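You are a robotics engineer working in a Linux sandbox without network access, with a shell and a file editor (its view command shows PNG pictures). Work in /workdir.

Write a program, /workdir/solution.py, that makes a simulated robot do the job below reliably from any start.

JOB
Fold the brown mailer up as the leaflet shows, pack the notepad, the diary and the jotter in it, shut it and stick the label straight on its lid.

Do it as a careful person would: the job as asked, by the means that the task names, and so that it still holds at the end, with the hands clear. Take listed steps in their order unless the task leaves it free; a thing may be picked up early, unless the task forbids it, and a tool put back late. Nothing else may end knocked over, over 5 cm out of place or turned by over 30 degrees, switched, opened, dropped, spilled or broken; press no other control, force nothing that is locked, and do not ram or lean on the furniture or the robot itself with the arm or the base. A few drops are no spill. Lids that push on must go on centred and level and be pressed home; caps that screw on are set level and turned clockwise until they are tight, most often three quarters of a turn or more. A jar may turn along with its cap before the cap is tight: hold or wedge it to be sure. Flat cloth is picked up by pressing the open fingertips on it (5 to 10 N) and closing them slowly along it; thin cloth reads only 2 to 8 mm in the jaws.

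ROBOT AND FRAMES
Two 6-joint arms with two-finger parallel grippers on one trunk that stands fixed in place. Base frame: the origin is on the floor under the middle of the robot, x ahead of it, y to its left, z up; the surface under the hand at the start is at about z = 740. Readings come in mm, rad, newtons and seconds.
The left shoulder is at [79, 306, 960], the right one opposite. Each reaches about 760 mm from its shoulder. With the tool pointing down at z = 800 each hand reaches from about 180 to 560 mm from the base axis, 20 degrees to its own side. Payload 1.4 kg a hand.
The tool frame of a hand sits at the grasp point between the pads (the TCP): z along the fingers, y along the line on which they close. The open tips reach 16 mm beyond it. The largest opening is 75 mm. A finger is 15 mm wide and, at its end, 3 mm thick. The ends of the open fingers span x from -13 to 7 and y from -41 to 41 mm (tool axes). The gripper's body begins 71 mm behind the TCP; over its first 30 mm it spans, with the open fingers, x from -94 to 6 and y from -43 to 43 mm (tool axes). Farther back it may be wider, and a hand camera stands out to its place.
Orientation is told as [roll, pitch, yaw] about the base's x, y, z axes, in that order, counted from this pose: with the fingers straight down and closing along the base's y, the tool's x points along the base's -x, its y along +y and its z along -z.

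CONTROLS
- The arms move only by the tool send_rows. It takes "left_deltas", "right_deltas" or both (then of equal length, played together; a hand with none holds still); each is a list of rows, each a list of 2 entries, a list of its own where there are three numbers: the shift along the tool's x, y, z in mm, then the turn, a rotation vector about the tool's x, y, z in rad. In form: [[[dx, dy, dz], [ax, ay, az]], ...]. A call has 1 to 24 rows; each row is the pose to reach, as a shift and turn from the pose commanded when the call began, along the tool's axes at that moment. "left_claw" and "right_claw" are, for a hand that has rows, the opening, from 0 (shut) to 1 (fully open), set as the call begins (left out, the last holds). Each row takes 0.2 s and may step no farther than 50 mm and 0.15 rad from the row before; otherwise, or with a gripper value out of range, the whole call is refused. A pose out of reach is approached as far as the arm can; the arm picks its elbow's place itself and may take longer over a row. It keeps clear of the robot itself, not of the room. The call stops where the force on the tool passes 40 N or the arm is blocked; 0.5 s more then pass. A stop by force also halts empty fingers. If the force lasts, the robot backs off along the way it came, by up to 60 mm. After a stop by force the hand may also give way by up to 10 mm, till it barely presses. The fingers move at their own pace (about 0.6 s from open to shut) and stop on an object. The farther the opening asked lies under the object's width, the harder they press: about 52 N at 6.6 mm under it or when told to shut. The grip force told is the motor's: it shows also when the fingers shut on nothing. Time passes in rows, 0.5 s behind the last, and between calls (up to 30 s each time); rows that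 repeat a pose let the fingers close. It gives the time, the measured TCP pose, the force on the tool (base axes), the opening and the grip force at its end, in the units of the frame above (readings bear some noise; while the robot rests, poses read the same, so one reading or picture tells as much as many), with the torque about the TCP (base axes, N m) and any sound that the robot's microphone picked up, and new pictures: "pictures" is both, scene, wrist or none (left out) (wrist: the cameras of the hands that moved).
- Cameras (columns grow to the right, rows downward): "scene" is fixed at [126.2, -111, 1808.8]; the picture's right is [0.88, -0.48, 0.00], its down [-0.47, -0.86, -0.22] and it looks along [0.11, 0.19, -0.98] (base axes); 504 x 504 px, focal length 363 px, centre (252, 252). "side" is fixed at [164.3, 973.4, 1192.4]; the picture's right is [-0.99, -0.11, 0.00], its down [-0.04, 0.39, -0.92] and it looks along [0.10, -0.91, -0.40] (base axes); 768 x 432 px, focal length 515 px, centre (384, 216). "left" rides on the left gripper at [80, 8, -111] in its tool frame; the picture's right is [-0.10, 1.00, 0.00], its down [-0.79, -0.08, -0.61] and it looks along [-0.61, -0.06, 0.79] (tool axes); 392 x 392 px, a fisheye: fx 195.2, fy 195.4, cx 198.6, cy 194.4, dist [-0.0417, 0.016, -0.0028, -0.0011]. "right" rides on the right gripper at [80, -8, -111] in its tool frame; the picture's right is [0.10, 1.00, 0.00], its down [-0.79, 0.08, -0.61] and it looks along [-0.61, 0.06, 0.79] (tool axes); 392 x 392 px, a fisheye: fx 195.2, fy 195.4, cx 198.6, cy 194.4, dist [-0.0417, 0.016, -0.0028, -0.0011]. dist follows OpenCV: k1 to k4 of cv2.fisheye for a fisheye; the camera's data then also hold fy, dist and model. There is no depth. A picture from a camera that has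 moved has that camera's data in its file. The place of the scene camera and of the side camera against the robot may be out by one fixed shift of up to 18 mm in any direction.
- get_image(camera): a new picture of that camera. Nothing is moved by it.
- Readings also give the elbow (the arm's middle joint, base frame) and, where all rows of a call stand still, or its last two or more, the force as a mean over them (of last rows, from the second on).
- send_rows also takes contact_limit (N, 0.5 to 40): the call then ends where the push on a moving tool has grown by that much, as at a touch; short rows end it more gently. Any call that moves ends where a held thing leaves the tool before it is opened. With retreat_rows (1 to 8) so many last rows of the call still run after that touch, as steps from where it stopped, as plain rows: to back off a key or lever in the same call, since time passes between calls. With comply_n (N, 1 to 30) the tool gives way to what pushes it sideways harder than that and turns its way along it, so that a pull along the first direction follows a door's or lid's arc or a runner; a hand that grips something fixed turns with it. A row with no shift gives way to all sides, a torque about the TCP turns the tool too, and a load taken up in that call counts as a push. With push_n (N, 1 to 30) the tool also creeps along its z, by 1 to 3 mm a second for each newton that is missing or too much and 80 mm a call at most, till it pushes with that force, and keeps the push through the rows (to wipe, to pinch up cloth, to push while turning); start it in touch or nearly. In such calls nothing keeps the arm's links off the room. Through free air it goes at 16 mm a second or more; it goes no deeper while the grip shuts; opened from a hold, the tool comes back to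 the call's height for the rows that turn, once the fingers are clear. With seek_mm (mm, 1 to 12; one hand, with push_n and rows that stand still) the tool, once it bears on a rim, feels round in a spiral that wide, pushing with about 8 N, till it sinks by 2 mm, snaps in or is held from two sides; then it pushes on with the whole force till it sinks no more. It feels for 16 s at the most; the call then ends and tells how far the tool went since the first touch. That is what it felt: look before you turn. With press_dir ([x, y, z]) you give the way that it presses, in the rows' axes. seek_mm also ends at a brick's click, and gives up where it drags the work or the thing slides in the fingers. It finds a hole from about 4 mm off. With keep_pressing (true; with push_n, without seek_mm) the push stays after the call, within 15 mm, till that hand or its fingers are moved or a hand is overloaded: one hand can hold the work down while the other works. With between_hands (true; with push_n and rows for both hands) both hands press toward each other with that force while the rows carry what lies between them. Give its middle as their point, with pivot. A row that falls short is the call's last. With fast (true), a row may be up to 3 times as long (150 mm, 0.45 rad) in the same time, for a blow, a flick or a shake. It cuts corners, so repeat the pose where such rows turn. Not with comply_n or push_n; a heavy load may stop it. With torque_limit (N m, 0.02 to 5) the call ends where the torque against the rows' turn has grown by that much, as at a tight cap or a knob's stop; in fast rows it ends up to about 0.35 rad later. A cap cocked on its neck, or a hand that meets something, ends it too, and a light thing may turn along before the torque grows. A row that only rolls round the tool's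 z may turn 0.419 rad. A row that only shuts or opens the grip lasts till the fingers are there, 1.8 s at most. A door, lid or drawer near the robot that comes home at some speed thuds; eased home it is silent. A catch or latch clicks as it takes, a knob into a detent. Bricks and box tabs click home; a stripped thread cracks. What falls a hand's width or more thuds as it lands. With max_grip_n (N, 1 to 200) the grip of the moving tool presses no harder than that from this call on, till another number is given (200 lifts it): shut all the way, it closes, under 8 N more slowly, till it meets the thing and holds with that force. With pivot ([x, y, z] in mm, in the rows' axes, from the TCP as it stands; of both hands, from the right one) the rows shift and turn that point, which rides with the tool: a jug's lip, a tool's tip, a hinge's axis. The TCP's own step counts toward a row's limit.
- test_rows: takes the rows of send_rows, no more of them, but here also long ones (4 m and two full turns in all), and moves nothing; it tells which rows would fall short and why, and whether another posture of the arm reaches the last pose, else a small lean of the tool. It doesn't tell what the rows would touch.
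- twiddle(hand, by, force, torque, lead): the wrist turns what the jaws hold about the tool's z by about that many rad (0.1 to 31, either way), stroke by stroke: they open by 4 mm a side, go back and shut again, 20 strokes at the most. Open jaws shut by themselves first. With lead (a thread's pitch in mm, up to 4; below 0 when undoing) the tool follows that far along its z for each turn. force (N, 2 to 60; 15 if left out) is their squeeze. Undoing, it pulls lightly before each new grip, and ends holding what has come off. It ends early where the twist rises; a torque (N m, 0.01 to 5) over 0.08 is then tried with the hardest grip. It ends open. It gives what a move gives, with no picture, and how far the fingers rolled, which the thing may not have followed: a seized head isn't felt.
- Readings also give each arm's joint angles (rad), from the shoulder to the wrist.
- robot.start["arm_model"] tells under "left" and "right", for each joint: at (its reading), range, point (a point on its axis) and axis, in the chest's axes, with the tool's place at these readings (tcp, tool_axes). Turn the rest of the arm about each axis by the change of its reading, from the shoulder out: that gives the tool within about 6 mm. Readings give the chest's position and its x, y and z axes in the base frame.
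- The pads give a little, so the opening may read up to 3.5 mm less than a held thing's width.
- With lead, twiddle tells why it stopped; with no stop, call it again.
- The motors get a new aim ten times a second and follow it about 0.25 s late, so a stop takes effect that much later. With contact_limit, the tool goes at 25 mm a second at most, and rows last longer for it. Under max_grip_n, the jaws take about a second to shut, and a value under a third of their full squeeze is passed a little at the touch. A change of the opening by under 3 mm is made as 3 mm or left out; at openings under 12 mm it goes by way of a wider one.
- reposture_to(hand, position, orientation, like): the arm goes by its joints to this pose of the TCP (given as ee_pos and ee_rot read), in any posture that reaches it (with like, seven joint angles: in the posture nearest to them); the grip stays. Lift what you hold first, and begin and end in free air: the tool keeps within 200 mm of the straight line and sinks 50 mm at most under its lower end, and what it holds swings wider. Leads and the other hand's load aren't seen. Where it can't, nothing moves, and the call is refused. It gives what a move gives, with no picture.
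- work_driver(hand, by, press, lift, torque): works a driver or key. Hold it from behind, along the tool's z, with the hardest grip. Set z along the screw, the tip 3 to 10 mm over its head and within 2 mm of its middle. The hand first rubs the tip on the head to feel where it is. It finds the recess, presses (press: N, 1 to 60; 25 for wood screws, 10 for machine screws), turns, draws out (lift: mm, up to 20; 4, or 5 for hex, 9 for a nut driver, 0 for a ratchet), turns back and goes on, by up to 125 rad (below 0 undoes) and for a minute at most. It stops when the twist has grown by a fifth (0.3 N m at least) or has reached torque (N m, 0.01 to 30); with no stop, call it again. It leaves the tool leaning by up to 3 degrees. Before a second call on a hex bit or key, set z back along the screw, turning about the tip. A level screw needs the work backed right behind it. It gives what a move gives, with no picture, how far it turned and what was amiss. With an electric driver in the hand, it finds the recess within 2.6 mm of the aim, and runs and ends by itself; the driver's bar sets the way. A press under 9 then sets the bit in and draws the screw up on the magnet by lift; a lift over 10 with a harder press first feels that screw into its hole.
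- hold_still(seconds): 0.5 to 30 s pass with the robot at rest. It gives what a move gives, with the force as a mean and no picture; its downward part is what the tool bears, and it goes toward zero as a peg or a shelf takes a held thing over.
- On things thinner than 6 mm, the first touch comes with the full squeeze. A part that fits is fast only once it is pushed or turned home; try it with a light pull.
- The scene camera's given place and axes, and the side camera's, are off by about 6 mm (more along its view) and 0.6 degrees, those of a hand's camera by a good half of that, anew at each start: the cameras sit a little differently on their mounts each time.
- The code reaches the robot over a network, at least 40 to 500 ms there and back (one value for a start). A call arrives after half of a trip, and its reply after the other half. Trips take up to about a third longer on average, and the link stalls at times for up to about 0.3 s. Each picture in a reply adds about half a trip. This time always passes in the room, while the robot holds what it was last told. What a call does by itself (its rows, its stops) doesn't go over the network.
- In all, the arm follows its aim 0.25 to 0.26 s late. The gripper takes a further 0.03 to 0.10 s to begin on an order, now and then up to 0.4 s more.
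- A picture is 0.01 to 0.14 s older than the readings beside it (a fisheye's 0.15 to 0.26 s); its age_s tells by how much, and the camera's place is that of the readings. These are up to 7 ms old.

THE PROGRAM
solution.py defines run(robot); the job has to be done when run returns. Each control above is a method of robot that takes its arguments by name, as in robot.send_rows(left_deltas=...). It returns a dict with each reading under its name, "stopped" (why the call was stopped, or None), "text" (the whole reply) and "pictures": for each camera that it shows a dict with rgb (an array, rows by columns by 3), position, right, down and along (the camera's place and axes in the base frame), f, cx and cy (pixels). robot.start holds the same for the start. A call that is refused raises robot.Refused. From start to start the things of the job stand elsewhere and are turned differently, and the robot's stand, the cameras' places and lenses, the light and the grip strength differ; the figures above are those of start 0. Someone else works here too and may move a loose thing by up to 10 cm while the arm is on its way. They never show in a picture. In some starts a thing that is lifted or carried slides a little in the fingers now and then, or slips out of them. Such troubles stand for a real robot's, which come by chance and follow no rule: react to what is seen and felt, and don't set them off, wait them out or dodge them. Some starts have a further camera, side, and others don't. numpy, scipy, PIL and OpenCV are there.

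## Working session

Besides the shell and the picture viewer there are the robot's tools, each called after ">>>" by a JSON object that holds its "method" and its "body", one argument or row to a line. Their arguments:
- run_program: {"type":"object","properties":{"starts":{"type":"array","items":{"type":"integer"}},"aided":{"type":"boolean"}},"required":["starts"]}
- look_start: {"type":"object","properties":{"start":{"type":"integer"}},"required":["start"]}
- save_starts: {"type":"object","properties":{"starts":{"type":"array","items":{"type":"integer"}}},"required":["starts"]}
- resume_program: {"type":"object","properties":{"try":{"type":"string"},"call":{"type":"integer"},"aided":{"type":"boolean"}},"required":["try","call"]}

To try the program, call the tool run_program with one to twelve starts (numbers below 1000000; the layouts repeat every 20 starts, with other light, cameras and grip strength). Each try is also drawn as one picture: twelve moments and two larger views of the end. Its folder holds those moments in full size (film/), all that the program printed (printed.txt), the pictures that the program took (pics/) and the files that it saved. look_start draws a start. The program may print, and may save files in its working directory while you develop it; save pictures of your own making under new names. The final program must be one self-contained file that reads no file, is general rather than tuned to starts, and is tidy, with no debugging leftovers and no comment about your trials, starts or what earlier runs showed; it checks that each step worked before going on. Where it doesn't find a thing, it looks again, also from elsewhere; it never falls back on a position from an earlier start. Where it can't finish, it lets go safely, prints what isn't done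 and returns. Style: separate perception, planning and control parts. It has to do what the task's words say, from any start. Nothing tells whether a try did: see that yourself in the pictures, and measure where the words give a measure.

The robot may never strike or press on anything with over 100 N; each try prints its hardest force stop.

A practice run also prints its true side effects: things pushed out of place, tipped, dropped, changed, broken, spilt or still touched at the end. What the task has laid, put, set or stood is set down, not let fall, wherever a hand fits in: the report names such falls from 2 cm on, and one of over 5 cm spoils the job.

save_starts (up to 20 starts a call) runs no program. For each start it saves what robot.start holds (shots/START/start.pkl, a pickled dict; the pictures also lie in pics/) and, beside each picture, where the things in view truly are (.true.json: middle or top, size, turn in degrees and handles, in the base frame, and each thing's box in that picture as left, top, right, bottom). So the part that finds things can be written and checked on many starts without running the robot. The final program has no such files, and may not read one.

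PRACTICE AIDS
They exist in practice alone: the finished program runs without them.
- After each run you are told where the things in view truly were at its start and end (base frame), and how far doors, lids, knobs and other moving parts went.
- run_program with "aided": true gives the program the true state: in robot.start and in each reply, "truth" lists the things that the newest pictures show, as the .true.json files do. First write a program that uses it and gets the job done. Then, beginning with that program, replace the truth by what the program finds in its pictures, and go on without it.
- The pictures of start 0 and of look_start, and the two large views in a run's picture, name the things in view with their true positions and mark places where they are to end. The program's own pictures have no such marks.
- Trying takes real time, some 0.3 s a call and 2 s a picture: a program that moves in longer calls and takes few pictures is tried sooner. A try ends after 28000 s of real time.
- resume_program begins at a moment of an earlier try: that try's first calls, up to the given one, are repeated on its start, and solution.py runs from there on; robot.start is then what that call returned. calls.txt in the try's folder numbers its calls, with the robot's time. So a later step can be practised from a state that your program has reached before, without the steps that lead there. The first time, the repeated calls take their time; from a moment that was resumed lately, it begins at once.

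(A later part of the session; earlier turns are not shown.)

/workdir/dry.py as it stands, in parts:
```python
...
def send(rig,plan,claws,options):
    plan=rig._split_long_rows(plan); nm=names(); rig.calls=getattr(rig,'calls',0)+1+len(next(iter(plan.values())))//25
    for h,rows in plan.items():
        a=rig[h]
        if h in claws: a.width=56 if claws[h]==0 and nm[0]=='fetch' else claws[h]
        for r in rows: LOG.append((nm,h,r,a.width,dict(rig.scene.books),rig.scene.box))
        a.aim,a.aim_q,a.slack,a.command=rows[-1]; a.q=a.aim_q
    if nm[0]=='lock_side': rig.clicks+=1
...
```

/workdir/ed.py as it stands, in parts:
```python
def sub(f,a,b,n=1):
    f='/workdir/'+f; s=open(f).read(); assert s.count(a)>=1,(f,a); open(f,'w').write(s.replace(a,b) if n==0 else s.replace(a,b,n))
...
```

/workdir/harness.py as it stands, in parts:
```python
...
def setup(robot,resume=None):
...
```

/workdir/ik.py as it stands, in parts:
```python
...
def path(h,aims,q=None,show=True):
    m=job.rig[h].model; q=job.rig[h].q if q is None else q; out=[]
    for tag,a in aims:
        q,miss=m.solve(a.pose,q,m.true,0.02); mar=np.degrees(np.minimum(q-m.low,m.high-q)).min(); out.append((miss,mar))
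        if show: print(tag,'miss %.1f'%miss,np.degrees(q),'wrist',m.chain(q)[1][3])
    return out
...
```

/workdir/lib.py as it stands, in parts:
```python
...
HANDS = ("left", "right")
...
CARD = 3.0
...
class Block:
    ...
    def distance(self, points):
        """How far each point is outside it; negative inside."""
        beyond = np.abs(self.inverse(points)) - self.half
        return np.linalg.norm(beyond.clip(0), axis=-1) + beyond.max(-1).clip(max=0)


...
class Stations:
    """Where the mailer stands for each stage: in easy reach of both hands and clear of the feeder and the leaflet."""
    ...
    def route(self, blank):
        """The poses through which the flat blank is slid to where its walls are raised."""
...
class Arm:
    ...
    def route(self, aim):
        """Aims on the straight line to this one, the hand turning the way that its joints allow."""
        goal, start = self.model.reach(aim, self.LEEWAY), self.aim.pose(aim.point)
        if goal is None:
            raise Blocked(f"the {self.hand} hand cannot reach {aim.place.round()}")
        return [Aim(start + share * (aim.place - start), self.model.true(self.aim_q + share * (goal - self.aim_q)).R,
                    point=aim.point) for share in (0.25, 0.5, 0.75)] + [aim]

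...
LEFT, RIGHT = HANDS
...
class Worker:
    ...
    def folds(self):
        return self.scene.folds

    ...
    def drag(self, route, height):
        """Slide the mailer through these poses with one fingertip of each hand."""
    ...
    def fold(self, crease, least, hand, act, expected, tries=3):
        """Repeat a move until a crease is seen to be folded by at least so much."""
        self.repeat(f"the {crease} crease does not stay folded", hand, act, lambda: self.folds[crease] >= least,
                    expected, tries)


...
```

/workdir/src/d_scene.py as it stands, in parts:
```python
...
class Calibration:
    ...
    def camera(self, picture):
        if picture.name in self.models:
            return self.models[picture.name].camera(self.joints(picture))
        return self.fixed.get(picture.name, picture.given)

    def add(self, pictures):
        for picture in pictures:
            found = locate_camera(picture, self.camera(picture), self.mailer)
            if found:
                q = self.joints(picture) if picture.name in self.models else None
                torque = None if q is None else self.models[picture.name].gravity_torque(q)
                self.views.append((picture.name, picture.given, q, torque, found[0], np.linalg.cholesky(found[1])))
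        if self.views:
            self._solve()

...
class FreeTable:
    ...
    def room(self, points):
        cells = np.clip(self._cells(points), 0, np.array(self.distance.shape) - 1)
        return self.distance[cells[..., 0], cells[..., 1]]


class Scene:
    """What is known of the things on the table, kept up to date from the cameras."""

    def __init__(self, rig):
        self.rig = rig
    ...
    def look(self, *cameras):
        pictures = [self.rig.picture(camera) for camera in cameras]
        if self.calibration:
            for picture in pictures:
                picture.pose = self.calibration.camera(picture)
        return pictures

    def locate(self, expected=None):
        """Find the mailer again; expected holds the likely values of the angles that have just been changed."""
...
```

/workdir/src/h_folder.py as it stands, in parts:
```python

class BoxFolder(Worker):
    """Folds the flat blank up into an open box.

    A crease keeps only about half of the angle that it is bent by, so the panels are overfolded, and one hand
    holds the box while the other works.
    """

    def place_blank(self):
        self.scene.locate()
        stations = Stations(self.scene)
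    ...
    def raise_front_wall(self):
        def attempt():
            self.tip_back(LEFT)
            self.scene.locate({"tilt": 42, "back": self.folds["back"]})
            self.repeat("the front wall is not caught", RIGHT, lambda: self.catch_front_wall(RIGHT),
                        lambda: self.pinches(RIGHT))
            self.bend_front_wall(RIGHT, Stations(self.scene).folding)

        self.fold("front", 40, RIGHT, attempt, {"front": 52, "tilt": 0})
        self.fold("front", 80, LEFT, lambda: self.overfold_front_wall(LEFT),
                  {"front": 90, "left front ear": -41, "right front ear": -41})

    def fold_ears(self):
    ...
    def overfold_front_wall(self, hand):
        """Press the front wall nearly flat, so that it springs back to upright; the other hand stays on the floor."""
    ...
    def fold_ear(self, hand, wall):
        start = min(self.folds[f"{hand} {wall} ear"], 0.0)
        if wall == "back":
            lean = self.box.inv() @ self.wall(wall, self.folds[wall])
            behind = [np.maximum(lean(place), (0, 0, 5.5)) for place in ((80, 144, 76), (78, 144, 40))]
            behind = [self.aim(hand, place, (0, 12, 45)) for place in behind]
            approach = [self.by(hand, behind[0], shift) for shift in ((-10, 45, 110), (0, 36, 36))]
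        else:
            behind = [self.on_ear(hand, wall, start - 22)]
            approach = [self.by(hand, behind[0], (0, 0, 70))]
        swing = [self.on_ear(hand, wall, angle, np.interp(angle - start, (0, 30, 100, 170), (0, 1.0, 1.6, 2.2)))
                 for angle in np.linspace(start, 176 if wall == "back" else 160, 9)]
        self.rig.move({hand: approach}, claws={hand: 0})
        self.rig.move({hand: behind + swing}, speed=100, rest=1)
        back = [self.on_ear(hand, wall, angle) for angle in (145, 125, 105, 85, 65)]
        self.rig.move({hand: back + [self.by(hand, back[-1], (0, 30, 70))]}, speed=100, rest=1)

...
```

```bash
cd /workdir && cat harness.py full.py lg build.py dry.py dryall mont.py ed.py
```

```text
import sys,pickle,glob,cv2,os,time,inspect,traceback,numpy as np
import lib
from lib import *
L,R=HANDS
class Job:
    def __init__(s,robot): s.rig=Rig(robot); s.scene=Scene(s.rig); s.offset=Pose(); s.tf={}; s.tb=None
    def __call__(s,W): return W(s.rig,s.scene)
class Rec:
    """dev wrapper: counts calls, logs, keeps pictures with truth"""
    def __init__(s,robot,n=0):
        s.rb=robot; s.start=robot.start; s.Refused=robot.Refused; s.n=n; s.T=[]; s.job=None; s.tag=''
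    def _do(s,name,kw):
        if s.job is not None and name!='get_image': dump(s.job,f'ck/{s.n}.pkl')
        r=getattr(s.rb,name)(**kw); s.n+=1; s.last=r
        for c,p in (r.get('pictures') or {}).items():
            cv2.imwrite(f'pics/p{s.n:03d}{s.tag}_{c}.png',p['rgb'][...,::-1])
            pickle.dump(dict(pic=p,truth=r.get('truth'),box=s.job.scene.box,folds=dict(s.job.scene.folds),where=stack()),open(f'pics/p{s.n:03d}_{c}.pkl','wb'))
        if r.get('pictures'): s.T+=r.get('truth') or []
        if name=='send_rows':
            ex=[l for l in r['text'].split('\n') if l and not l.startswith(('time_s','left_','right_','chest','stops so far')) and 'allow a turn' not in l]
            if ex: print(f'   [{s.n}] {"/".join(stack()[:2])}:',' | '.join(ex)[:170])
        return r
    def __getattr__(s,name): return lambda **kw:s._do(name,kw)
SKIP={'move','grip','<lambda>','repeat','fold','attempt','_send','_do','picture','look','<listcomp>','send','stack','run','go','locate','_locate','flow','<genexpr>','<module>','w','snap','see'}
def stack(): return [f.function for f in inspect.stack(0) if f.function not in SKIP and f.filename.endswith(('lib.py','solution.py'))]
def dump(job,f):
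    os.makedirs('ck',exist_ok=True); rec=job.rig.robot; job.rig.robot=None; pickle.dump((rec.n,job),open(f,'wb')); job.rig.robot=rec
J=[]
def setup(robot,resume=None):
    sys.stdout=open('log.txt','w',buffering=1); np.set_printoptions(precision=0,suppress=True,linewidth=200); os.makedirs('pics',exist_ok=True)
    if resume:
        f=f'ck/{resume[1]}' if isinstance(resume[1],int) else f'ck_{resume[1]}'
        n,job=pickle.load(open(glob.glob(f'/workdir/runs/{resume[0]}*/{f}.pkl')[0],'rb')); rec=Rec(robot,n); job.rig.robot=rec
        for a in job.rig.arms.values(): a.__dict__.setdefault('adrift',False)
        job.scene.__dict__.setdefault('locked',set())
        print('resumed at',n,'off',round(np.linalg.norm(np.array(robot.start['left_ee_pos'])-job.rig['left'].reading.p),1))
    else:
        rec=Rec(robot); job=Job(rec)
    rec.job=job; J[:]=[job]
    return job
def guard(f):
    def run(robot):
        try: f(robot)
        except Exception as e:
            tb=traceback.extract_tb(e.__traceback__); print('EXC',type(e).__name__,str(e)[:160],[(t.name,t.lineno) for t in tb if t.name not in SKIP][-4:])
            if J:
                try: show(J[0],'at exc'); see(J[0],'exc',('side','scene','left','right'))
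                except Exception as e2: print(e2)
        print('END')
    return run
def flow(job,first=0,last=99):
    for i,(name,W,step) in enumerate(STEPS):
        if first<=i<=last:
            print(f'== {i} {step.__name__} @{job.rig.robot.n}'); dump(job,f'ck_{i}.pkl'); step(job(W))
            if i==0: align(job); S=Stations(job.scene); print('  stations',S.raising.p[:2],S.folding.p[:2],S.rolling.p[:2],S.packing.p[:2])
    dump(job,f'ck_{min(last+1,len(STEPS))}.pkl'); print(f'== done @{job.rig.robot.n} cpu {time.process_time():.0f}')
def show(job,tag='',hands=HANDS):
    o=[]; box=job.scene.box or Pose()
    for h in hands:
        a=job.rig[h]; B=box.inv(); t=B(a.tip(a.aim.point))
        o.append(f"{h[0]} {t} e{t-B(a.aim.place)} F{box.R.T@a.force} w{a.width:.0f}")
    print(f' [{job.rig.robot.n}] {tag}',' | '.join(o).replace('.','').replace('  ',' ').replace('[ ','['))
SH={'front wall':'front','back wall':'back','lid':'lid'}
for h in HANDS:
    for a,b in (('front ear','front ear'),('back ear','back ear'),('outer wall','outer'),('wall top','top'),('inner wall','inner'),('lid wing','wing')): SH[f'{h} {a}']=f'{h} {b}'
def tfolds(truth): return {SH.get(t['name'][13:],'tuck' if 'now' in t else None):t['now'] for t in truth or [] if 'now' in t}
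def ab(n): return n if ' ' not in n else n[0].upper()+''.join(w[0] for w in n.split()[1:])
def brief(f): return ' '.join(f"{ab(n)}={a:.0f}" for n,a in sorted(f.items()))
CEN={'back':(88,0),'front':(-87.7,0),'lid':(174.2,0),'tuck':(257,0),'floor':(0,0)}
for h,s in SIDE.items():
    for n,c in (('back ear',(86.7,131)),('front ear',(-86.7,131)),('inner',(0,201.5)),('wing',(175.6,118.5)),('outer',(0,137.4)),('top',(0,169.8))): CEN[f'{h} {n}']=(c[0],s*c[1])
def tstate(T,box,folds):
    seen=tfolds(T); miss=[n for n in CREASES if n not in seen]; obs={}
    for t in T:
        if 'now' in t: obs[SH.get(t['name'][13:],'tuck')]=t
        if t['name']=='brown mailer': obs['floor']=t
    def st(x): return Pose(box.p+x[:3],rot(x[3:6]*.01)@box.R),dict(seen,**{n:folds.get(n,0)+a for n,a in zip(miss,x[6:])})
    def res(x):
        B,f=st(x); P=panel_poses(f); r=[x[6:]*.01,x[:6]*1e-4]
        for n,t in obs.items():
            r.append((B@P[n])((*CEN[n],1.5))-t['centre']-vec(0,0,.5))
            if n!='floor': r.append(50*((B@P[n]).R@vec(*PANELS[n][2],0)-t['axis']))
        return np.concatenate(r)
    return st(least_squares(res,np.zeros(6+len(miss))).x)
def truth(job,T):
    """true box (model frame, as locate gives it), tilt, roll, folds seen"""
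    B,f=tstate(T,job.offset.inv()@job.scene.box,job.tf); B=job.offset@B; v=B.R[:,1]; yaw=np.degrees(np.arctan2(-v[0],v[1]))
    u=rz(-yaw)@B.R[:,0]; tilt=np.degrees(np.arctan2(-u[2],u[0]))
    return on_table(*(B((59,0,1.5))[:2]-rz(yaw)[:2,0]*(59+1.5*np.sin(np.radians(tilt)))),yaw),tilt,np.degrees(np.arcsin(v[2])),f,tfolds(T)
def report(job,T,tag):
    if not tfolds(T): return print('  ',tag,'no truth')
    B,tilt,roll,f,seen=truth(job,T); sc=job.scene; e=B.inv()@sc.box
    ch={n:a for n,a in seen.items() if abs(a-job.tf.get(n,0))>2.5}; job.tf={**job.tf,**seen}
    err={n:sc.folds[n] for n,a in seen.items() if abs(sc.folds[n]-a)>6}
    if abs(sc.folds['tilt']-tilt)>3: err['tilt']=sc.folds['tilt']
    print(f'  [{job.rig.robot.n}] {tag} ({B.p[0]:.0f},{B.p[1]:.0f},{B.yaw:.0f})'+(f' tilt{tilt:.0f}' if abs(tilt)>2 else '')+(f' roll{roll:.0f}' if abs(roll)>2 else ''),brief(ch),
          (f'ERR({e.p[0]:.0f},{e.p[1]:.0f},{e.yaw:.0f})' if np.linalg.norm(e.p)>2.5 or abs(e.yaw)>1.2 else ''),('THINKS '+brief(err)) if err and tag.startswith('loc') else '',f'm{sc.match:.2f}' if getattr(sc,'match',1)<.33 else '')
def see(job,tag,cams=('side','scene')):
    rec=job.rig.robot; rec.tag='_'+tag; rec.T=[]
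    for c in cams:
        if c in job.rig.gains: rec.get_image(camera=c)
    rec.tag=''; report(job,rec.T,tag); return {t['name']:t for t in rec.T}
_loc=Scene.locate
def _locate(sc,*a,**k):
    rec=sc.rig.robot; rec.T=[]; _loc(sc,*a,**k)
    if rec.T: report(rec.job,rec.T,'loc '+(stack()+[''])[0])
Scene.locate=_locate
def align(job):
    rec=job.rig.robot; T=rec.T[-60:]
    if not T: return
    B,_=tstate(T,job.scene.box,{}); job.offset=job.scene.box@on_table(*B.p[:2],B.yaw).inv(); N={t['name']:t for t in rec.T}
    print('  offset',(job.offset(B.p)-B.p)[:2],round(job.offset.yaw,1),'errs',[thing(job,N,n,p) for n,p in {**job.scene.books,'label':job.scene.label}.items()])
def thing(job,N,n,p):
    if n not in N: return '?'
    t=N[n]; d=p.p-job.offset(t['centre']); return f"{d[0]:.0f},{d[1]:.0f},{wrap(p.yaw-t['yaw']-job.offset.yaw-90*(n=='label'),180):.0f}"
_sight=Packer.sight
def sight(w,book,*a):
    rec=w.rig.robot; rec.T=[]; before=w.scene.books[book]; r=_sight(w,book,*a); p=w.scene.books[book]
    print(f'  [{rec.n}] {stack()[0]} {book} {p.p[:2]} {p.yaw:.0f} moved {np.linalg.norm(p.p-before.p):.0f} err',thing(rec.job,{t['name']:t for t in rec.T},book,p)); return r
Packer.sight=sight
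_pk=Packer.lies_packed
def packed(w,book,layer):
    rec=w.rig.robot; rec.T=[]; r=_pk(w,book,layer); N={t['name']:t for t in rec.T}; t=N.get(book)
    print(f'  [{rec.n}] packed {book}',r,t and (w.box.inv()(rec.job.offset(t['centre'])),round(wrap(t['yaw']-w.box.yaw-90,180)),t['tilt'])); return r
Packer.lies_packed=packed
def label(job,tag,cams=('scene','side','left')):
    t=see(job,tag,cams).get('label'); B=job.scene.box
    print('     label',t and (B.inv()(job.offset(t['centre'])),round(t['yaw']+90-B.yaw,1),t.get('tilt')))
WATCH={}   # function name -> cameras to look with after each move
_mv=Rig._send
def send(rig,plan,claws,options,*a):
    st=stack()
    try: _mv(rig,plan,claws,options,*a)
    finally:
        hit=[n for n in st if n in WATCH]
        if hit:
            show(rig.robot.job,st[0])
            if WATCH[hit[0]]: see(rig.robot.job,st[0],WATCH[hit[0]])
Rig._send=send

def _binit(e,*a):
    Exception.__init__(e,*a)
    if J: print('   BLOCKED',str(a[0])[:70],'/'.join([n for n in stack() if n not in('_binit','commands','route')][:2]))
Blocked.__init__=_binit
import sys; sys.path.insert(0,'/workdir'); from harness import *
@guard
def run(robot):
    job=setup(robot)
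    flow(job); label(job,'end')
#!/bin/bash
# lg RUN [tail lines]
for d in /workdir/runs/$1*/; do echo "#### $(basename $d)"; tail -n ${2:-500} $d/log.txt | sed -E 's/ +$//; s/  +/ /g'; done
import glob,sys
s=''.join(open(f).read() for f in sorted(glob.glob('/workdir/src/*.py')))
open('/workdir/lib.py','w').write(s)
if 'final' in sys.argv: open('/workdir/solution.py','w').write(s)
"""offline dry run: ideal world, real planning + kinematics"""
import sys,pickle,inspect,time,tl,lib
from lib import *
np.set_printoptions(precision=0,suppress=True,linewidth=200)
SURV=pickle.load(open('surveys.pkl','rb'))
class Flat:
    def __init__(s,y0): s.y0=y0
    def room(s,p): return np.minimum(np.minimum(660-p[...,0],s.y0+540-p[...,1]),p[...,0]-200)
class FRobot:
    def __init__(s,st): s.start=st
LOG=[]
def names(): return [f.function for f in inspect.stack(0)[2:] if f.function not in('move','grip','<lambda>','repeat','fold','attempt','travel','touch','hold','press','lift_off','one','<module>','<genexpr>','<listcomp>')]
def send(rig,plan,claws,options):
    plan=rig._split_long_rows(plan); nm=names(); rig.calls=getattr(rig,'calls',0)+1+len(next(iter(plan.values())))//25
    for h,rows in plan.items():
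        a=rig[h]
        if h in claws: a.width=56 if claws[h]==0 and nm[0]=='fetch' else claws[h]
        for r in rows: LOG.append((nm,h,r,a.width,dict(rig.scene.books),rig.scene.box))
        a.aim,a.aim_q,a.slack,a.command=rows[-1]; a.q=a.aim_q
    if nm[0]=='lock_side': rig.clicks+=1
Rig._send=send
def locate(s,expected=None): s.folds={**s.folds,**(expected or {})}; s.rig.looks+=1
Scene.locate=locate; Scene.look=lambda s,*c:[None]
Worker.pinches=lambda s,h,n=1:True
def psight(s,b,p=None):
    if not p: s.look_at(LEFT,s.scene.books[b].p)
    return True
Packer.sight=psight
def packed(s,b,l):
    s.rig.move({LEFT: s.in_box(0, -25, 215, 130)}); s.scene.books[b]=Pose((9999,0,0)); return True
Packer.lies_packed=packed
Labeller.sight=lambda s:s.look_at(RIGHT,s.scene.label.p)
Labeller.held_label=lambda s,hold:Pose()
Labeller.check=lambda s:None
_rep=Worker.repeat
def rep(s,what,hand,act,done,expected=None,tries=3): act(); s.scene.locate(expected)
Worker.repeat=rep
def world(k,jit=None):
    T=tl.truth(k); st=tl.start(k); rig=Rig(FRobot(st)); sc=Scene(rig); rig.scene=sc; rig.looks=0
    sc.box=tl.mpose(T); sc.label=Pose(T['label']['centre'],rz(T['label']['yaw']+90)); sc.label.p[2]=815
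    sc.books={b:Pose((*T[b]['centre'][:2],756),rz(T[b]['yaw'])) for b in BOOKS}
    sc.table=SURV[k][3] if k in SURV else Flat(sc.box.p[1])
    w=Worker(rig,sc)
    for h in HANDS: w.step_aside(h)
    return rig,sc
def one(k,verbose=False,only=None):
    LOG.clear(); rig,sc=world(k); S=Stations(sc); f=lambda P:f'({P.p[0]:.0f},{P.p[1]:.0f})'; b0=dict(sc.books); t0=time.time()
    out=[f'{k}: A{f(S.raising)} B{f(S.folding)} R{f(S.rolling)} P{f(S.packing)}']
    for name,W,step in STEPS[1:]:
        if only and step.__name__ not in only: continue
        try: step(W(rig,sc))
        except Failed as e:
            import traceback; out.append(f'FAIL {[t.name for t in traceback.extract_tb(e.__traceback__)][1:4]} {e}')
            for h in HANDS: rig[h].q=rig[h].model.at.copy(); rig[h].aim_q=rig[h].q.copy(); rig[h].aim=Aim(rig[h].tip(),rig[h].pose.R); rig[h].command=rig[h].model.told(rig[h].q)
        if step.__name__=='make_room': out.append('slid '+' '.join(f'{b[0]}{f(b0[b])}>{f(sc.books[b])}' for b in BOOKS if sc.books[b] is not b0[b]))
    out.append(f'end{f(sc.box)}/{sc.box.yaw:.0f}')
    F=Block(sc.feeder,FEEDER); bad={}
    def note(k,v): bad[k]=min(bad.get(k,99),v)
    for nm,h,(aim,q,sl,cmd),w,books,box in LOG:
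        m=rig[h].model; TP=m.true(q); P=TP(DENSE(w)); n=nm[0]+h[0].upper()
        if (d:=np.degrees(TP.gap(aim.pose)[1]))>3: note(n+':dev',-d)
        if h==RIGHT and nm[0]!='take' and (d:=F.distance(P).min())<8: note(n+':feeder',d)
        if h==LEFT and nm[0] not in('fetch','stow','slide','slide_one') and (d:=min(book_block(b).distance(P).min() for b in books.values()))<5: note(n+':book',d)
        c=cmd((85,8*SIDE[h],-118))
        if 778<c[2]<866 and c[0]<186 and abs(c[1])<470: note(n+':camx',c[0]-181)
        if (d:=ROBOT_PLATE.distance(P).min())<4: note(n+':plate',d)
        j=q+m.give(q,aim); mar=np.degrees(np.minimum(j-m.low,m.high-j))
        if mar.min()<0: note(n+f':J{mar.argmin()+1}',mar.min())
        low=P[P[:,2]<860]
        if len(low) and (d:=sc.table.room(low[low[:,0]>560]-np.outer(low[low[:,0]>560,2]-740,(0.25,0,0))).min(initial=99))<0 and h==RIGHT and nm[0] in('fold_ear','raise_side','lock_side') and k in SURV: note(n+':leaf',d)
    print(' '.join(out),'|',' '.join(f'{k}={v:.0f}' for k,v in bad.items()),f'[{rig.calls} calls {rig.looks} looks {time.time()-t0:.0f}s]',flush=True)
    return rig,sc
_D={}
def DENSE(w):
    w=round(w)
    if w not in _D:
        P=hand_points(w); F=P[:32].reshape(8,4,3); o=[0,1,3,4,5,6,7,2,0]
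        _D[w]=np.vstack([P]+[F[a]+(F[b]-F[a])*s for a,b in zip(o,o[1:]) for s in (.25,.5,.75)])
    return _D[w]
if __name__=='__main__':
    for k in map(int,sys.argv[1:]): one(k)
#!/bin/bash
cd /workdir; python3 dry.py 0 1 2 3 4 5 6 7 8 9 > o1 2>&1 &
python3 dry.py 10 11 12 13 14 15 16 17 18 19 > o2 2>&1; wait; cat o1 o2 | sed -E 's/\[[0-9]+ calls.*//'
import sys,cv2,glob,os,numpy as np
# mont.py run cols height item[:x0,y0,x1,y1] ...   item = glob in runs/<run>*/pics (or a path); writes v/a.png
run,cols,H=sys.argv[1],int(sys.argv[2]),int(sys.argv[3]); ims=[]
if os.path.exists('/workdir/v/a.png'): os.remove('/workdir/v/a.png')
for a in sys.argv[4:]:
    f,*c=a.split(':')
    for f in sorted(glob.glob(f) if '/' in f else glob.glob(f'/workdir/runs/{run}*/pics/{f}.png')):
        im=cv2.imread(f)
        if c: x0,y0,x1,y1=map(int,c[0].split(',')); im=im[y0:y1,x0:x1]
        im=(255*(im/255.)**.8).astype(np.uint8)
        im=cv2.resize(im,(int(im.shape[1]*H/im.shape[0]),H),interpolation=cv2.INTER_CUBIC if H>im.shape[0] else cv2.INTER_AREA)
        cv2.putText(im,f.split('/')[-1][:-4],(3,14),0,.5,(0,255,255),1); ims.append(im)
rows=[np.hstack(ims[i:i+cols]) for i in range(0,len(ims),cols)]; W=max(r.shape[1] for r in rows)
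cv2.imwrite('/workdir/v/a.png',np.vstack([np.pad(r,((0,0),(0,W-r.shape[1]),(0,0))) for r in rows]))
def sub(f,a,b,n=1):
    f='/workdir/'+f; s=open(f).read(); assert s.count(a)>=1,(f,a); open(f,'w').write(s.replace(a,b) if n==0 else s.replace(a,b,n))
def between(f,a,b,new):
    f='/workdir/'+f; s=open(f).read(); i=s.index(a); j=s.index(b,i+1) if b else len(s); open(f,'w').write(s[:i]+new+s[j:])
```

```bash
cd /workdir && cat t56.py; echo ------; cat t57.py; echo -----; cat t50.py; echo; cat t55.py; nproc; free -g
```

```text
# collect overlap profiles per picture, split on/off table
from t50 import *
import re
from multiprocessing import Pool
def do(d):
    base={'122':'114_start6','111':'105_start4','113':'105_start4'}.get(d[5:8]); base='runs/'+base if base else d
    job=pickle.load(open(base+'/ck_1.pkl','rb'))[1]; out=[]; D={}
    for f in glob.glob(f'{d}/pics/p*.pkl'): D[int(re.search(r'/p(\d+)_',f)[1])]=(f.split('_')[-1][:-4],f)
    tf={}
    for n in sorted(D):
        if n<39 or D[n][0]!='scene' or [D.get(n+i,('',))[0] for i in (1,2)]!=['left','right']: continue
        X=[pickle.load(open(D[n+i][1],'rb')) for i in range(3)]; T=[t for x in X for t in x['truth'] or []]
        if not tfolds(T) or not X[0]['where']: continue
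        B,f=tstate(T,job.offset.inv()@X[0]['box'],{**X[0]['folds'],**tf}); tf=f; B=job.offset@B; P=[]
        for c,x in zip(('scene',*HANDS),X):
            p=Picture(c,x['pic'],job.rig.gains[c]); p.pose=job.scene.calibration.camera(p); g=p.ground()
            p.on=(job.scene.table.room(g)>-8)&(np.abs(g[...,:2]).max(-1)<900); P.append(p)
        where=X[0]['where'][0]
        names={'raise_front_wall':['front','left front ear','right front ear'],'fold_ears':[c for c in CREASES if 'ear' in c]+['back'],'raise_back_wall':['left wing','back'],
               'fold_right_wall':['right outer','back'],'fold_flaps':['tuck','left wing','right wing'],'shut':['lid']}.get(where,[])
        for c in names:
            A=np.r_[f[c],np.arange(*ANGLE_RANGES[c.split()[-1]],8.)]; V=[]
            for a in A:
                o=[SHAPE.outlines(B,{**f,c:a})]; r=[]
                for p in P:
                    m=SHAPE.mask(p,p.pose,o,.5)>0; r.append([4*p.evidence[m&p.on].sum(),4*p.evidence[m&~p.on].sum()])
                V.append(r)
            out.append((d[5:],n,where,c,A,np.array(V)-V[0]))
    return out
if __name__=='__main__':
    ds=[d for r in('114_start[0356]','122*','105_start4','105_start11','111*','113*') for d in glob.glob('runs/'+r)]
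    pickle.dump(sum(Pool(2).map(do,ds),[]),open('prof.pkl','wb'))
------
import pickle,numpy as np,collections
R=pickle.load(open('prof.pkl','rb')); print(len(R))
for off in (1,.3,.1,0):
    bad=collections.Counter(); blind=collections.Counter(); tot=collections.Counter()
    for d,n,w,c,A,V in R:
        s=V[:,:,0].sum(1)+off*V[:,:,1].sum(1); k=c.split()[-1]; tot[k]+=1; far=np.abs(A-A[0])>20
        if far[np.argmax(s-np.abs(A-A[0]))]: bad[k]+=1
        nom={'ear':88,'front':90,'wing':102 if w=='fold_flaps' else 12,'back':88,'outer':40,'tuck':74,'lid':90}[k]
        if abs(nom-A[0])>30:
            tot[k+'?']+=1
            if abs(A[np.argmax(s-np.abs(A-nom))]-A[0])>20: blind[k]+=1
    print(off,'false',dict(bad),'blind',dict(blind))
print(dict(tot))
-----
import pickle,glob,cv2,numpy as np,sys
from harness import *
def load(run,n):
    """pictures with calibrated poses"""
    d=glob.glob(f'runs/{run}*')[0]; job=pickle.load(open(f'{d}/ck_1.pkl','rb'))[1]; out=[]
    for k in n:
        f=glob.glob(f'{d}/pics/p{k:03d}_*.pkl')[0]; c=f.split('_')[-1][:-4]; D=pickle.load(open(f,'rb'))
        p=Picture(c,D['pic'],job.rig.gains[c]); p.pose=job.scene.calibration.camera(p); p.rgb0=D['pic']['rgb']; p.truth=D['truth']; out.append(p)
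    return job,out
if __name__=='__main__':
    job,P=load('114_start1',(66,67))
    grid=table_grid(1,(500,660),(60,220),TABLE_Z+16); ims=[]
    for p in P:
        ims.append(np.dstack([p.at(p.rgb0[...,c].astype(np.float32),grid) for c in (2,1,0)]))
        ims.append(255*np.dstack([p.at(m.astype(np.float32),grid) for m in (cover(p,'notepad'),p.table,p.card)]))
    cv2.imwrite('v/a.png',cv2.resize(np.hstack(ims),None,fx=2,fy=2))

from t50 import *
import tl
def pics(run,n,base):
    d=glob.glob(f'runs/{run}*')[0]; job=pickle.load(open(glob.glob(f'runs/{base}*')[0]+'/ck_1.pkl','rb'))[1]; out=[]; T=[]
    for k in (n-2,n-1,n):
        f=glob.glob(f'{d}/pics/p{k:03d}_*.pkl')[0]; c=f.split('_')[-1][:-4]; D=pickle.load(open(f,'rb'))
        p=Picture(c,D['pic'],job.rig.gains[c]); p.pose=job.scene.calibration.camera(p); out.append(p); T+=D['truth'] or []
    B,f=tstate(T,job.offset.inv()@D['box'],D['folds']); return out,job.offset@B,f,D
def draw(p,B,f,col=(0,0,255),im=None):
    im=p.rgb[...,::-1].copy() if im is None else im
    P=panel_poses(f,B)
    for n in PANELS:
        o=np.array(PANELS[n][3],float); o=np.concatenate([np.linspace(a,b,8) for a,b in zip(o,np.roll(o,-1,0))])
        cv2.polylines(im,[np.round(p.project(P[n](np.c_[o,np.full(len(o),1.5)]))).astype(np.int32)],True,col,1)
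    return im
if __name__=='__main__':
    P,B,f,D=pics('122',167,'114_start6'); ims=[]
    for p in P:
        im=draw(p,B,f); ims.append(cv2.resize(im,(392,392)))
        print(p.name,[(a,round(SHAPE.overlap([p],B,{**f,'left front ear':a}))) for a in (-60,-41,-20,0,40,72,90)])
    ims.append(cv2.resize(np.dstack([0*P[1].card,P[1].table,P[1].card]).astype(np.uint8)*255,(392,392)))
    cv2.imwrite('v/a.png',np.hstack(ims))
2
               total        used        free      shared  buff/cache   available
Mem:               3           0           3           0           0           3
Swap:              0           0           0
```

```bash
cd /workdir && ./lg 114_start6 | tail -30; ./lg 114_start0 | tail -70
```

```text
 stations [335. 100.] [390. 150.] [400. 35.] [360. 35.]
== 1 make_room @38
 [41] slide_one notepad [233. 409.] 8 moved 2 err -5,-3,-0
 [51] slide_one notepad [270. 452.] 9 moved 2 err -3,-2,0
 [54] slide_one jotter [556. 340.] -61 moved 2 err -0,-3,-0
 [64] slide_one jotter [527. 498.] -61 moved 4 err 1,-2,-1
== 2 place_blank @64
 [67] loc place_blank (320,44,-3)
 [79] loc place_blank (330,87,0)
 [91] loc place_blank (331,97,2)
== 3 raise_back_wall @91
 [98] loc pry_wing (331,97,2)
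 [108] loc raise_back_wall (331,97,2) Lw=15
 [120] loc raise_back_wall (332,97,1) back=43
== 4 raise_front_wall @120
 [125] loc raise_front_wall (332,97,1) tilt41 THINKS tilt=26 m0.31
 [126] catch_front_wall/raise_front_wall: right hand out of reach, approached as far as the arm can: row 6 (row 6: the arm would meet the robot's body; short by 18.0 mm and 0.07 rad) | stopped in row 6 (right han
 BLOCKED stopped in row 6 (right hand): the arm was blocked (arm near the robot catch_front_wall/raise_front_wall
 [133] loc raise_front_wall (332,97,1) tilt41
 [139] loc raise_front_wall (333,97,2) tilt40
 [144] loc bend_front_wall (335,95,3) front=99
 [148] loc bend_front_wall (388,149,5) front=89
 [155] loc raise_front_wall (388,149,6) front=51
 [166] loc raise_front_wall (388,150,5) front=55 THINKS Lfe=80 m0.31
 [174] loc raise_front_wall (389,150,5) THINKS Lfe=72 m0.33
 [182] loc raise_front_wall (389,150,5) THINKS Lfe=80 m0.31
EXC Failed the front crease does not stay folded [('raise_front_wall', 1428)]
 [182] at exc l [-103 93 105] e[-3 3 5] F[0 -0 -4] w0 | r [22 -62 -1] e[-1 -4 -4] F[-1 -1 21] w0
 [186] exc (389,150,5) m0.31
END
 [41] slide_one notepad [229. 470.] 18 moved 2 err -3,0,-1
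 [52] slide_one notepad [272. 469.] 18 moved 5 err -4,1,-0
 [55] slide_one jotter [502. 324.] -60 moved 2 err 0,0,1
 [65] slide_one jotter [497. 421.] -59 moved 2 err -1,2,1
 [68] slide_one diary [298. 345.] -31 moved 1 err -2,-3,1
 [79] slide_one diary [482. 569.] -30 moved 2 err -4,-4,2
== 2 place_blank @79
 [82] loc place_blank (280,56,18)
 [94] loc place_blank (328,55,8)
== 3 raise_back_wall @94
 [101] loc pry_wing (328,55,8)
 [111] loc raise_back_wall (328,55,8) Lw=12
 [123] loc raise_back_wall (330,56,7) back=44
== 4 raise_front_wall @123
 [128] loc raise_front_wall (331,56,7) tilt43
 [134] loc raise_front_wall (332,56,8) tilt41
 [139] loc bend_front_wall (333,55,9) front=98
 [143] loc bend_front_wall (391,110,6) front=89
 [150] loc raise_front_wall (392,111,6) front=51
 [161] loc raise_front_wall (393,111,6) front=82 Lfe=-41 Rfe=-42
 [169] loc raise_front_wall (390,112,6) Rfe=-39 THINKS front=78
 [177] loc raise_front_wall (388,112,6)
== 5 fold_ears @177
 [183] loc fold_ears (388,112,6) front=81 Lfe=89
 [189] loc fold_ears (387,112,7) back=31 Lbe=89
 [196] loc fold_ears (387,112,6) front=90 ERR(-2,-2,0) m0.28
 [201] loc fold_ears (387,112,6)
 [207] loc fold_ears (386,112,6) Rfe=89
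 [213] loc fold_ears (386,112,6) Rbe=90
== 6 fold_right_wall @213
 [223] loc fold_right_wall (382,120,7) back=34 Rt=7 THINKS Rt=0
 [234] loc fold_right_wall (382,120,7) Ro=36 THINKS Rt=0
 [242] loc fold_right_wall (376,121,10) back=86 Lw=1 ERR(-2,-2,-0) THINKS Lw=14 Rt=0
 [247] loc fold_right_wall (372,122,8) THINKS Lw=13 Rt=0
 [254] lock_side/fold_right_wall: heard: click, click
 [261] loc fold_right_wall (371,123,7) lid=-1 Ri=100 Ro=90 Rt=81
== 7 fold_left_wall @261
 [275] lock_side/fold_left_wall: heard: click, click
 [282] loc fold_left_wall (401,2,-3) Li=99 Lo=90 Lt=81
 [290] loc fold_left_wall (365,-2,-1) back=89
== 8 pack @290
 [293] fetch notepad [272. 474.] 24 moved 4 err -3,-1,-0
 [295] fetch notepad [273. 474.] 24 moved 1 err ?
 [303] loc stow (365,-2,-1)
 [311] packed notepad True (array([-2., -7., 11.]), -1, 0)
 [314] fetch diary [482. 569.] -30 moved 0 err -4,-5,2
 [316] fetch diary [486. 571.] -32 moved 5 err ?
 [324] loc stow (362,-3,-2)
 [332] packed diary True (array([-3., 1., 27.]), 1, 0)
 [335] fetch jotter [496. 421.] -60 moved 1 err -2,2,0
 [337] fetch jotter [497. 420.] -61 moved 1 err ?
 [345] loc stow (362,-3,-2)
 [353] packed jotter True (array([-3., -2., 43.]), 0, 0)
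== 9 fold_flaps @353
 [356] loc fold_flaps (362,-3,-2)
 [364] loc fold_flaps (360,-3,-1)
 [377] loc fold_flaps (359,-3,-2) tuck=70
 [387] loc fold_flaps (358,-3,-2) Rw=172 THINKS Rw=0
 [397] loc fold_flaps (356,-1,-3) Lw=172 THINKS Lw=0
 [404] loc fold_flaps (359,-3,-1) Lw=102 Rw=103
== 10 shut @404
 [422] loc shut (350,-3,-4) Li=93 Lt=86 lid=89 tuck=91 THINKS lid=106 tuck=69
== 11 stick @422
 [437] loc stick (402,-4,0)
 [438] travel/take: right hand out of reach, approached as far as the arm can: row 12 (row 12: the arm would meet the robot's body; short by 5.0 mm and 0.017 rad)
 BLOCKED the right hand falls short travel/take
EXC Blocked the right hand falls short [('stick', 1996), ('take', 2017), ('travel', 1299)]
 [438] at exc l [2 88 130] e[1 1 -1] F[-0 -0 -1] w0 | r [-158 -272 116] e[1 5 0] F[1 1 2] w40
 [442] exc (402,-4,0) lid=92 tuck=88
END
```

```bash
cd /workdir && ./lg 114_start2 | tail -14; cat > /tmp/e.py <<'EOF'
import sys; sys.path.insert(0,'/workdir')
from ed import *
sub('src/d_scene.py','''        return self.distance[cells[..., 0], cells[..., 1]]
''','''        return self.distance[cells[..., 0], cells[..., 1]]

    def backdrop(self, picture):
        """Where a picture has the free table behind it; elsewhere, brown need not be card."""
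        ground = picture.ground()
        return (self.room(ground) > -8) & (np.abs(ground[..., :2]).max(-1) < 900)
''')
sub('src/d_scene.py','''        if self.calibration:
            for picture in pictures:
                picture.pose = self.calibration.camera(picture)
        return pictures
''','''        for picture in pictures:
            if self.calibration:
                picture.pose = self.calibration.camera(picture)
            if self.table:
                picture.evidence[~self.table.backdrop(picture)] *= 0.1
        return pictures
''')
sub('src/h_folder.py','''        start = min(self.folds[f"{hand} {wall} ear"], 0.0)
        if wall == "back":''','''        start = 0.0 if wall == "back" else SPLAYED_EAR
        if wall == "back":''')
sub('src/h_folder.py','''        self.fold("front", 80, LEFT, lambda: self.overfold_front_wall(LEFT),
                  {"front": 90, "left front ear": -41, "right front ear": -41})
''','''        self.folds.update({f"{hand} front ear": SPLAYED_EAR for hand in HANDS})
        self.fold("front", 74, LEFT, lambda: self.overfold_front_wall(LEFT), {"front": 85})
''')
sub('src/h_folder.py','''
class BoxFolder(Worker):''','''
SPLAYED_EAR = -41.0     # the angle to which the table bends the front ears back when their wall is overfolded


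class BoxFolder(Worker):''')
sub('dry.py','def send(rig,plan,claws,options):','def send(rig,plan,claws,options,*a):')
EOF
python3 /tmp/e.py; python3 build.py; cat > solution.py <<'EOF'
import sys; sys.path.insert(0,'/workdir'); from harness import *
@guard
def run(robot):
    job=setup(robot,('114_start2','2'))
    WATCH['slide']=('scene',)
    w=job(BoxFolder); w.scene.locate(); S=Stations(w.scene); print([ (p.p,p.yaw) for p in S.route(w.box)])
    w.drag(S.route(w.box),CARD); w.scene.locate()
EOF
grep -n '== 2' runs/114_start2/log.txt
```

```text
 [41] slide_one diary [416. 307.] -69 moved 2 err -3,-0,-0
 [51] slide_one diary [478. 340.] -69 moved 5 err -4,-4,-0
 [54] slide_one jotter [623. 261.] -18 moved 2 err -4,-1,0
 [64] slide_one jotter [525. 445.] -16 moved 5 err -5,-1,1
== 2 place_blank @64
 [67] loc place_blank (396,33,-31)
 [78] loc place_blank (350,9,-13)
 [90] loc place_blank (341,2,-6)
 [102] loc place_blank (338,2,-4)
 [114] loc place_blank (336,1,-2)
EXC Failed the blank does not slide into place [('place_blank', 1408)]
 [114] at exc l [1 88 72] e[2 2 -2] F[-1 0 -2] w0 | r [12 -84 73] e[-2 3 1] F[1 0 -2] w0
 [118] exc (336,1,-2)
END
9:== 2 place_blank @64
```

>>> {"method": "resume_program", "body": {
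  "try": "114_start2",
  "call": 64,
  "aided": true
}}

```text
start 2: the program ran to its end; ended at 100 s after 17 calls; force stops 0; side effects: none; picture: runs/123_start2/film.png
truly, at the start (base frame, mm): brown mailer middle [403.0, 29.0, 741.0], turned -122.0 degrees; notepad middle [375.0, 424.0, 748.0], turned -41.0 degrees; brown mailer inside top [406.0, 27.0, 743.0], turned -122.0 degrees; diary middle [430.0, 302.0, 748.0], turned 110.0 degrees; jotter middle [638.0, 253.0, 748.0], turned -19.0 degrees; label middle [423.0, -355.0, 815.0], turned -111.0 degrees; brown mailer left front ear middle [400.0, 186.0, 741.0], turned to -0.0 degrees (shut 90.0, open 0.0); label feeder middle [459.0, -369.0, 777.0], turned -111.0 degrees; brown mailer front wall middle [329.0, 76.0, 741.0], turned to 0.0 degrees (shut 90.0, open 0.0); brown mailer left outer wall middle [477.0, 145.0, 741.0], turned to -0.0 degrees (shut 90.0, open 0.0); brown mailer left wall top middle [494.0, 172.0, 741.0], turned to 0.0 degrees (shut 90.0, open 0.0); brown mailer left inner wall middle [511.0, 199.0, 741.0], turned to 0.0 degrees (shut 90.0, open 0.0); brown mailer right inner wall middle [295.0, -141.0, 741.0], turned to 0.0 degrees (shut 90.0, open 0.0); brown mailer left back ear middle [546.0, 93.0, 741.0], turned to 0.0 degrees (shut 90.0, open 0.0); brown mailer right wall top middle [312.0, -114.0, 741.0], turned to 0.0 degrees (shut 90.0, open 0.0); brown mailer right front ear middle [259.0, -35.0, 741.0], turned to -0.0 degrees (shut 90.0, open 0.0)
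truly, at the end (base frame, mm): brown mailer middle [357.0, 6.0, 741.0], turned -105.0 degrees; notepad middle [375.0, 424.0, 748.0], turned -41.0 degrees; brown mailer inside top [361.0, 5.0, 743.0], turned -105.0 degrees; diary middle [494.0, 338.0, 748.0], turned 110.0 degrees; jotter middle [544.0, 440.0, 748.0], turned -18.0 degrees; label middle [423.0, -355.0, 815.0], turned -111.0 degrees; brown mailer right outer wall middle [323.0, -127.0, 742.0], turned to 0.1 degrees (shut 90.0, open 0.0); brown mailer right wall top middle [314.0, -158.0, 742.0], turned to -0.0 degrees (shut 90.0, open 0.0); brown mailer left outer wall middle [392.0, 139.0, 742.0], turned to 0.0 degrees (shut 90.0, open 0.0); brown mailer left front ear middle [306.0, 155.0, 742.0], turned to 0.0 degrees (shut 90.0, open 0.0); brown mailer right back ear middle [408.0, -142.0, 742.0], turned to 0.1 degrees (shut 90.0, open 0.0); brown mailer front wall middle [272.0, 28.0, 742.0], turned to 0.1 degrees (shut 90.0, open 0.0); brown mailer right front ear middle [240.0, -99.0, 742.0], turned to 0.0 degrees (shut 90.0, open 0.0); brown mailer right inner wall middle [306.0, -189.0, 742.0], turned to -0.0 degrees (shut 90.0, open 0.0); brown mailer left wall top middle [400.0, 171.0, 742.0], turned to 0.0 degrees (shut 90.0, open 0.0); brown mailer back wall middle [443.0, -16.0, 741.0], turned to -0.0 degrees (shut 90.0, open 0.0)
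truly, parts that move: brown mailer left front ear turns from 90 (shut) to 0 (open) degrees: -0 at the start, -0 to -0 on the way, 0 at the end; brown mailer front wall turns from 90 (shut) to 0 (open) degrees: 0 at the start, 0 to 0.1 on the way, 0.1 at the end; brown mailer left outer wall turns from 90 (shut) to 0 (open) degrees: -0 at the start, -0 to -0 on the way, 0 at the end; brown mailer left wall top turns from 90 (shut) to 0 (open) degrees: 0 at the start, 0 to 0 on the way, 0 at the end; brown mailer left inner wall turns from 90 (shut) to 0 (open) degrees: 0 at the start, 0 to 0 on the way, -0 at the end; brown mailer right inner wall turns from 90 (shut) to 0 (open) degrees: 0 at the start, 0 to 0 on the way, -0 at the end; brown mailer left back ear turns from 90 (shut) to 0 (open) degrees: 0 at the start, 0 to 0 on the way, 0 at the end; brown mailer right wall top turns from 90 (shut) to 0 (open) degrees: 0 at the start, 0 to 0 on the way, -0 at the end
```

```bash
cd /workdir && ./lg 123
```

```text
#### 123_start2
resumed at 64 off 0.3
 [67] loc (396,33,-31)
[(array([366., 17., 740.]), np.float64(-13.221203926395491)), (array([335., 0., 740.]), np.float64(5.0))]
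 [72] slide l [-76 12 3] e[9 5 1] F[6 3 4] w0 | r [13 -131 1] e[-2 1 -0] F[0 4 4] w0
 [73] slide (354,11,-15) ERR(35,33,-16)
 [74] slide l [-83 5 3] e[11 3 1] F[6 2 4] w0 | r [14 -132 1] e[-4 0 -1] F[-2 2 5] w0
 [75] slide (351,10,-14) ERR(39,34,-18)
 [76] slide l [-86 7 4] e[-3 1 0] F[-1 -0 1] w0 | r [11 -129 2] e[-3 2 1] F[3 3 -0] w0
 [77] slide (350,10,-14) ERR(39,34,-18)
 [81] loc (350,10,-14)
END
```

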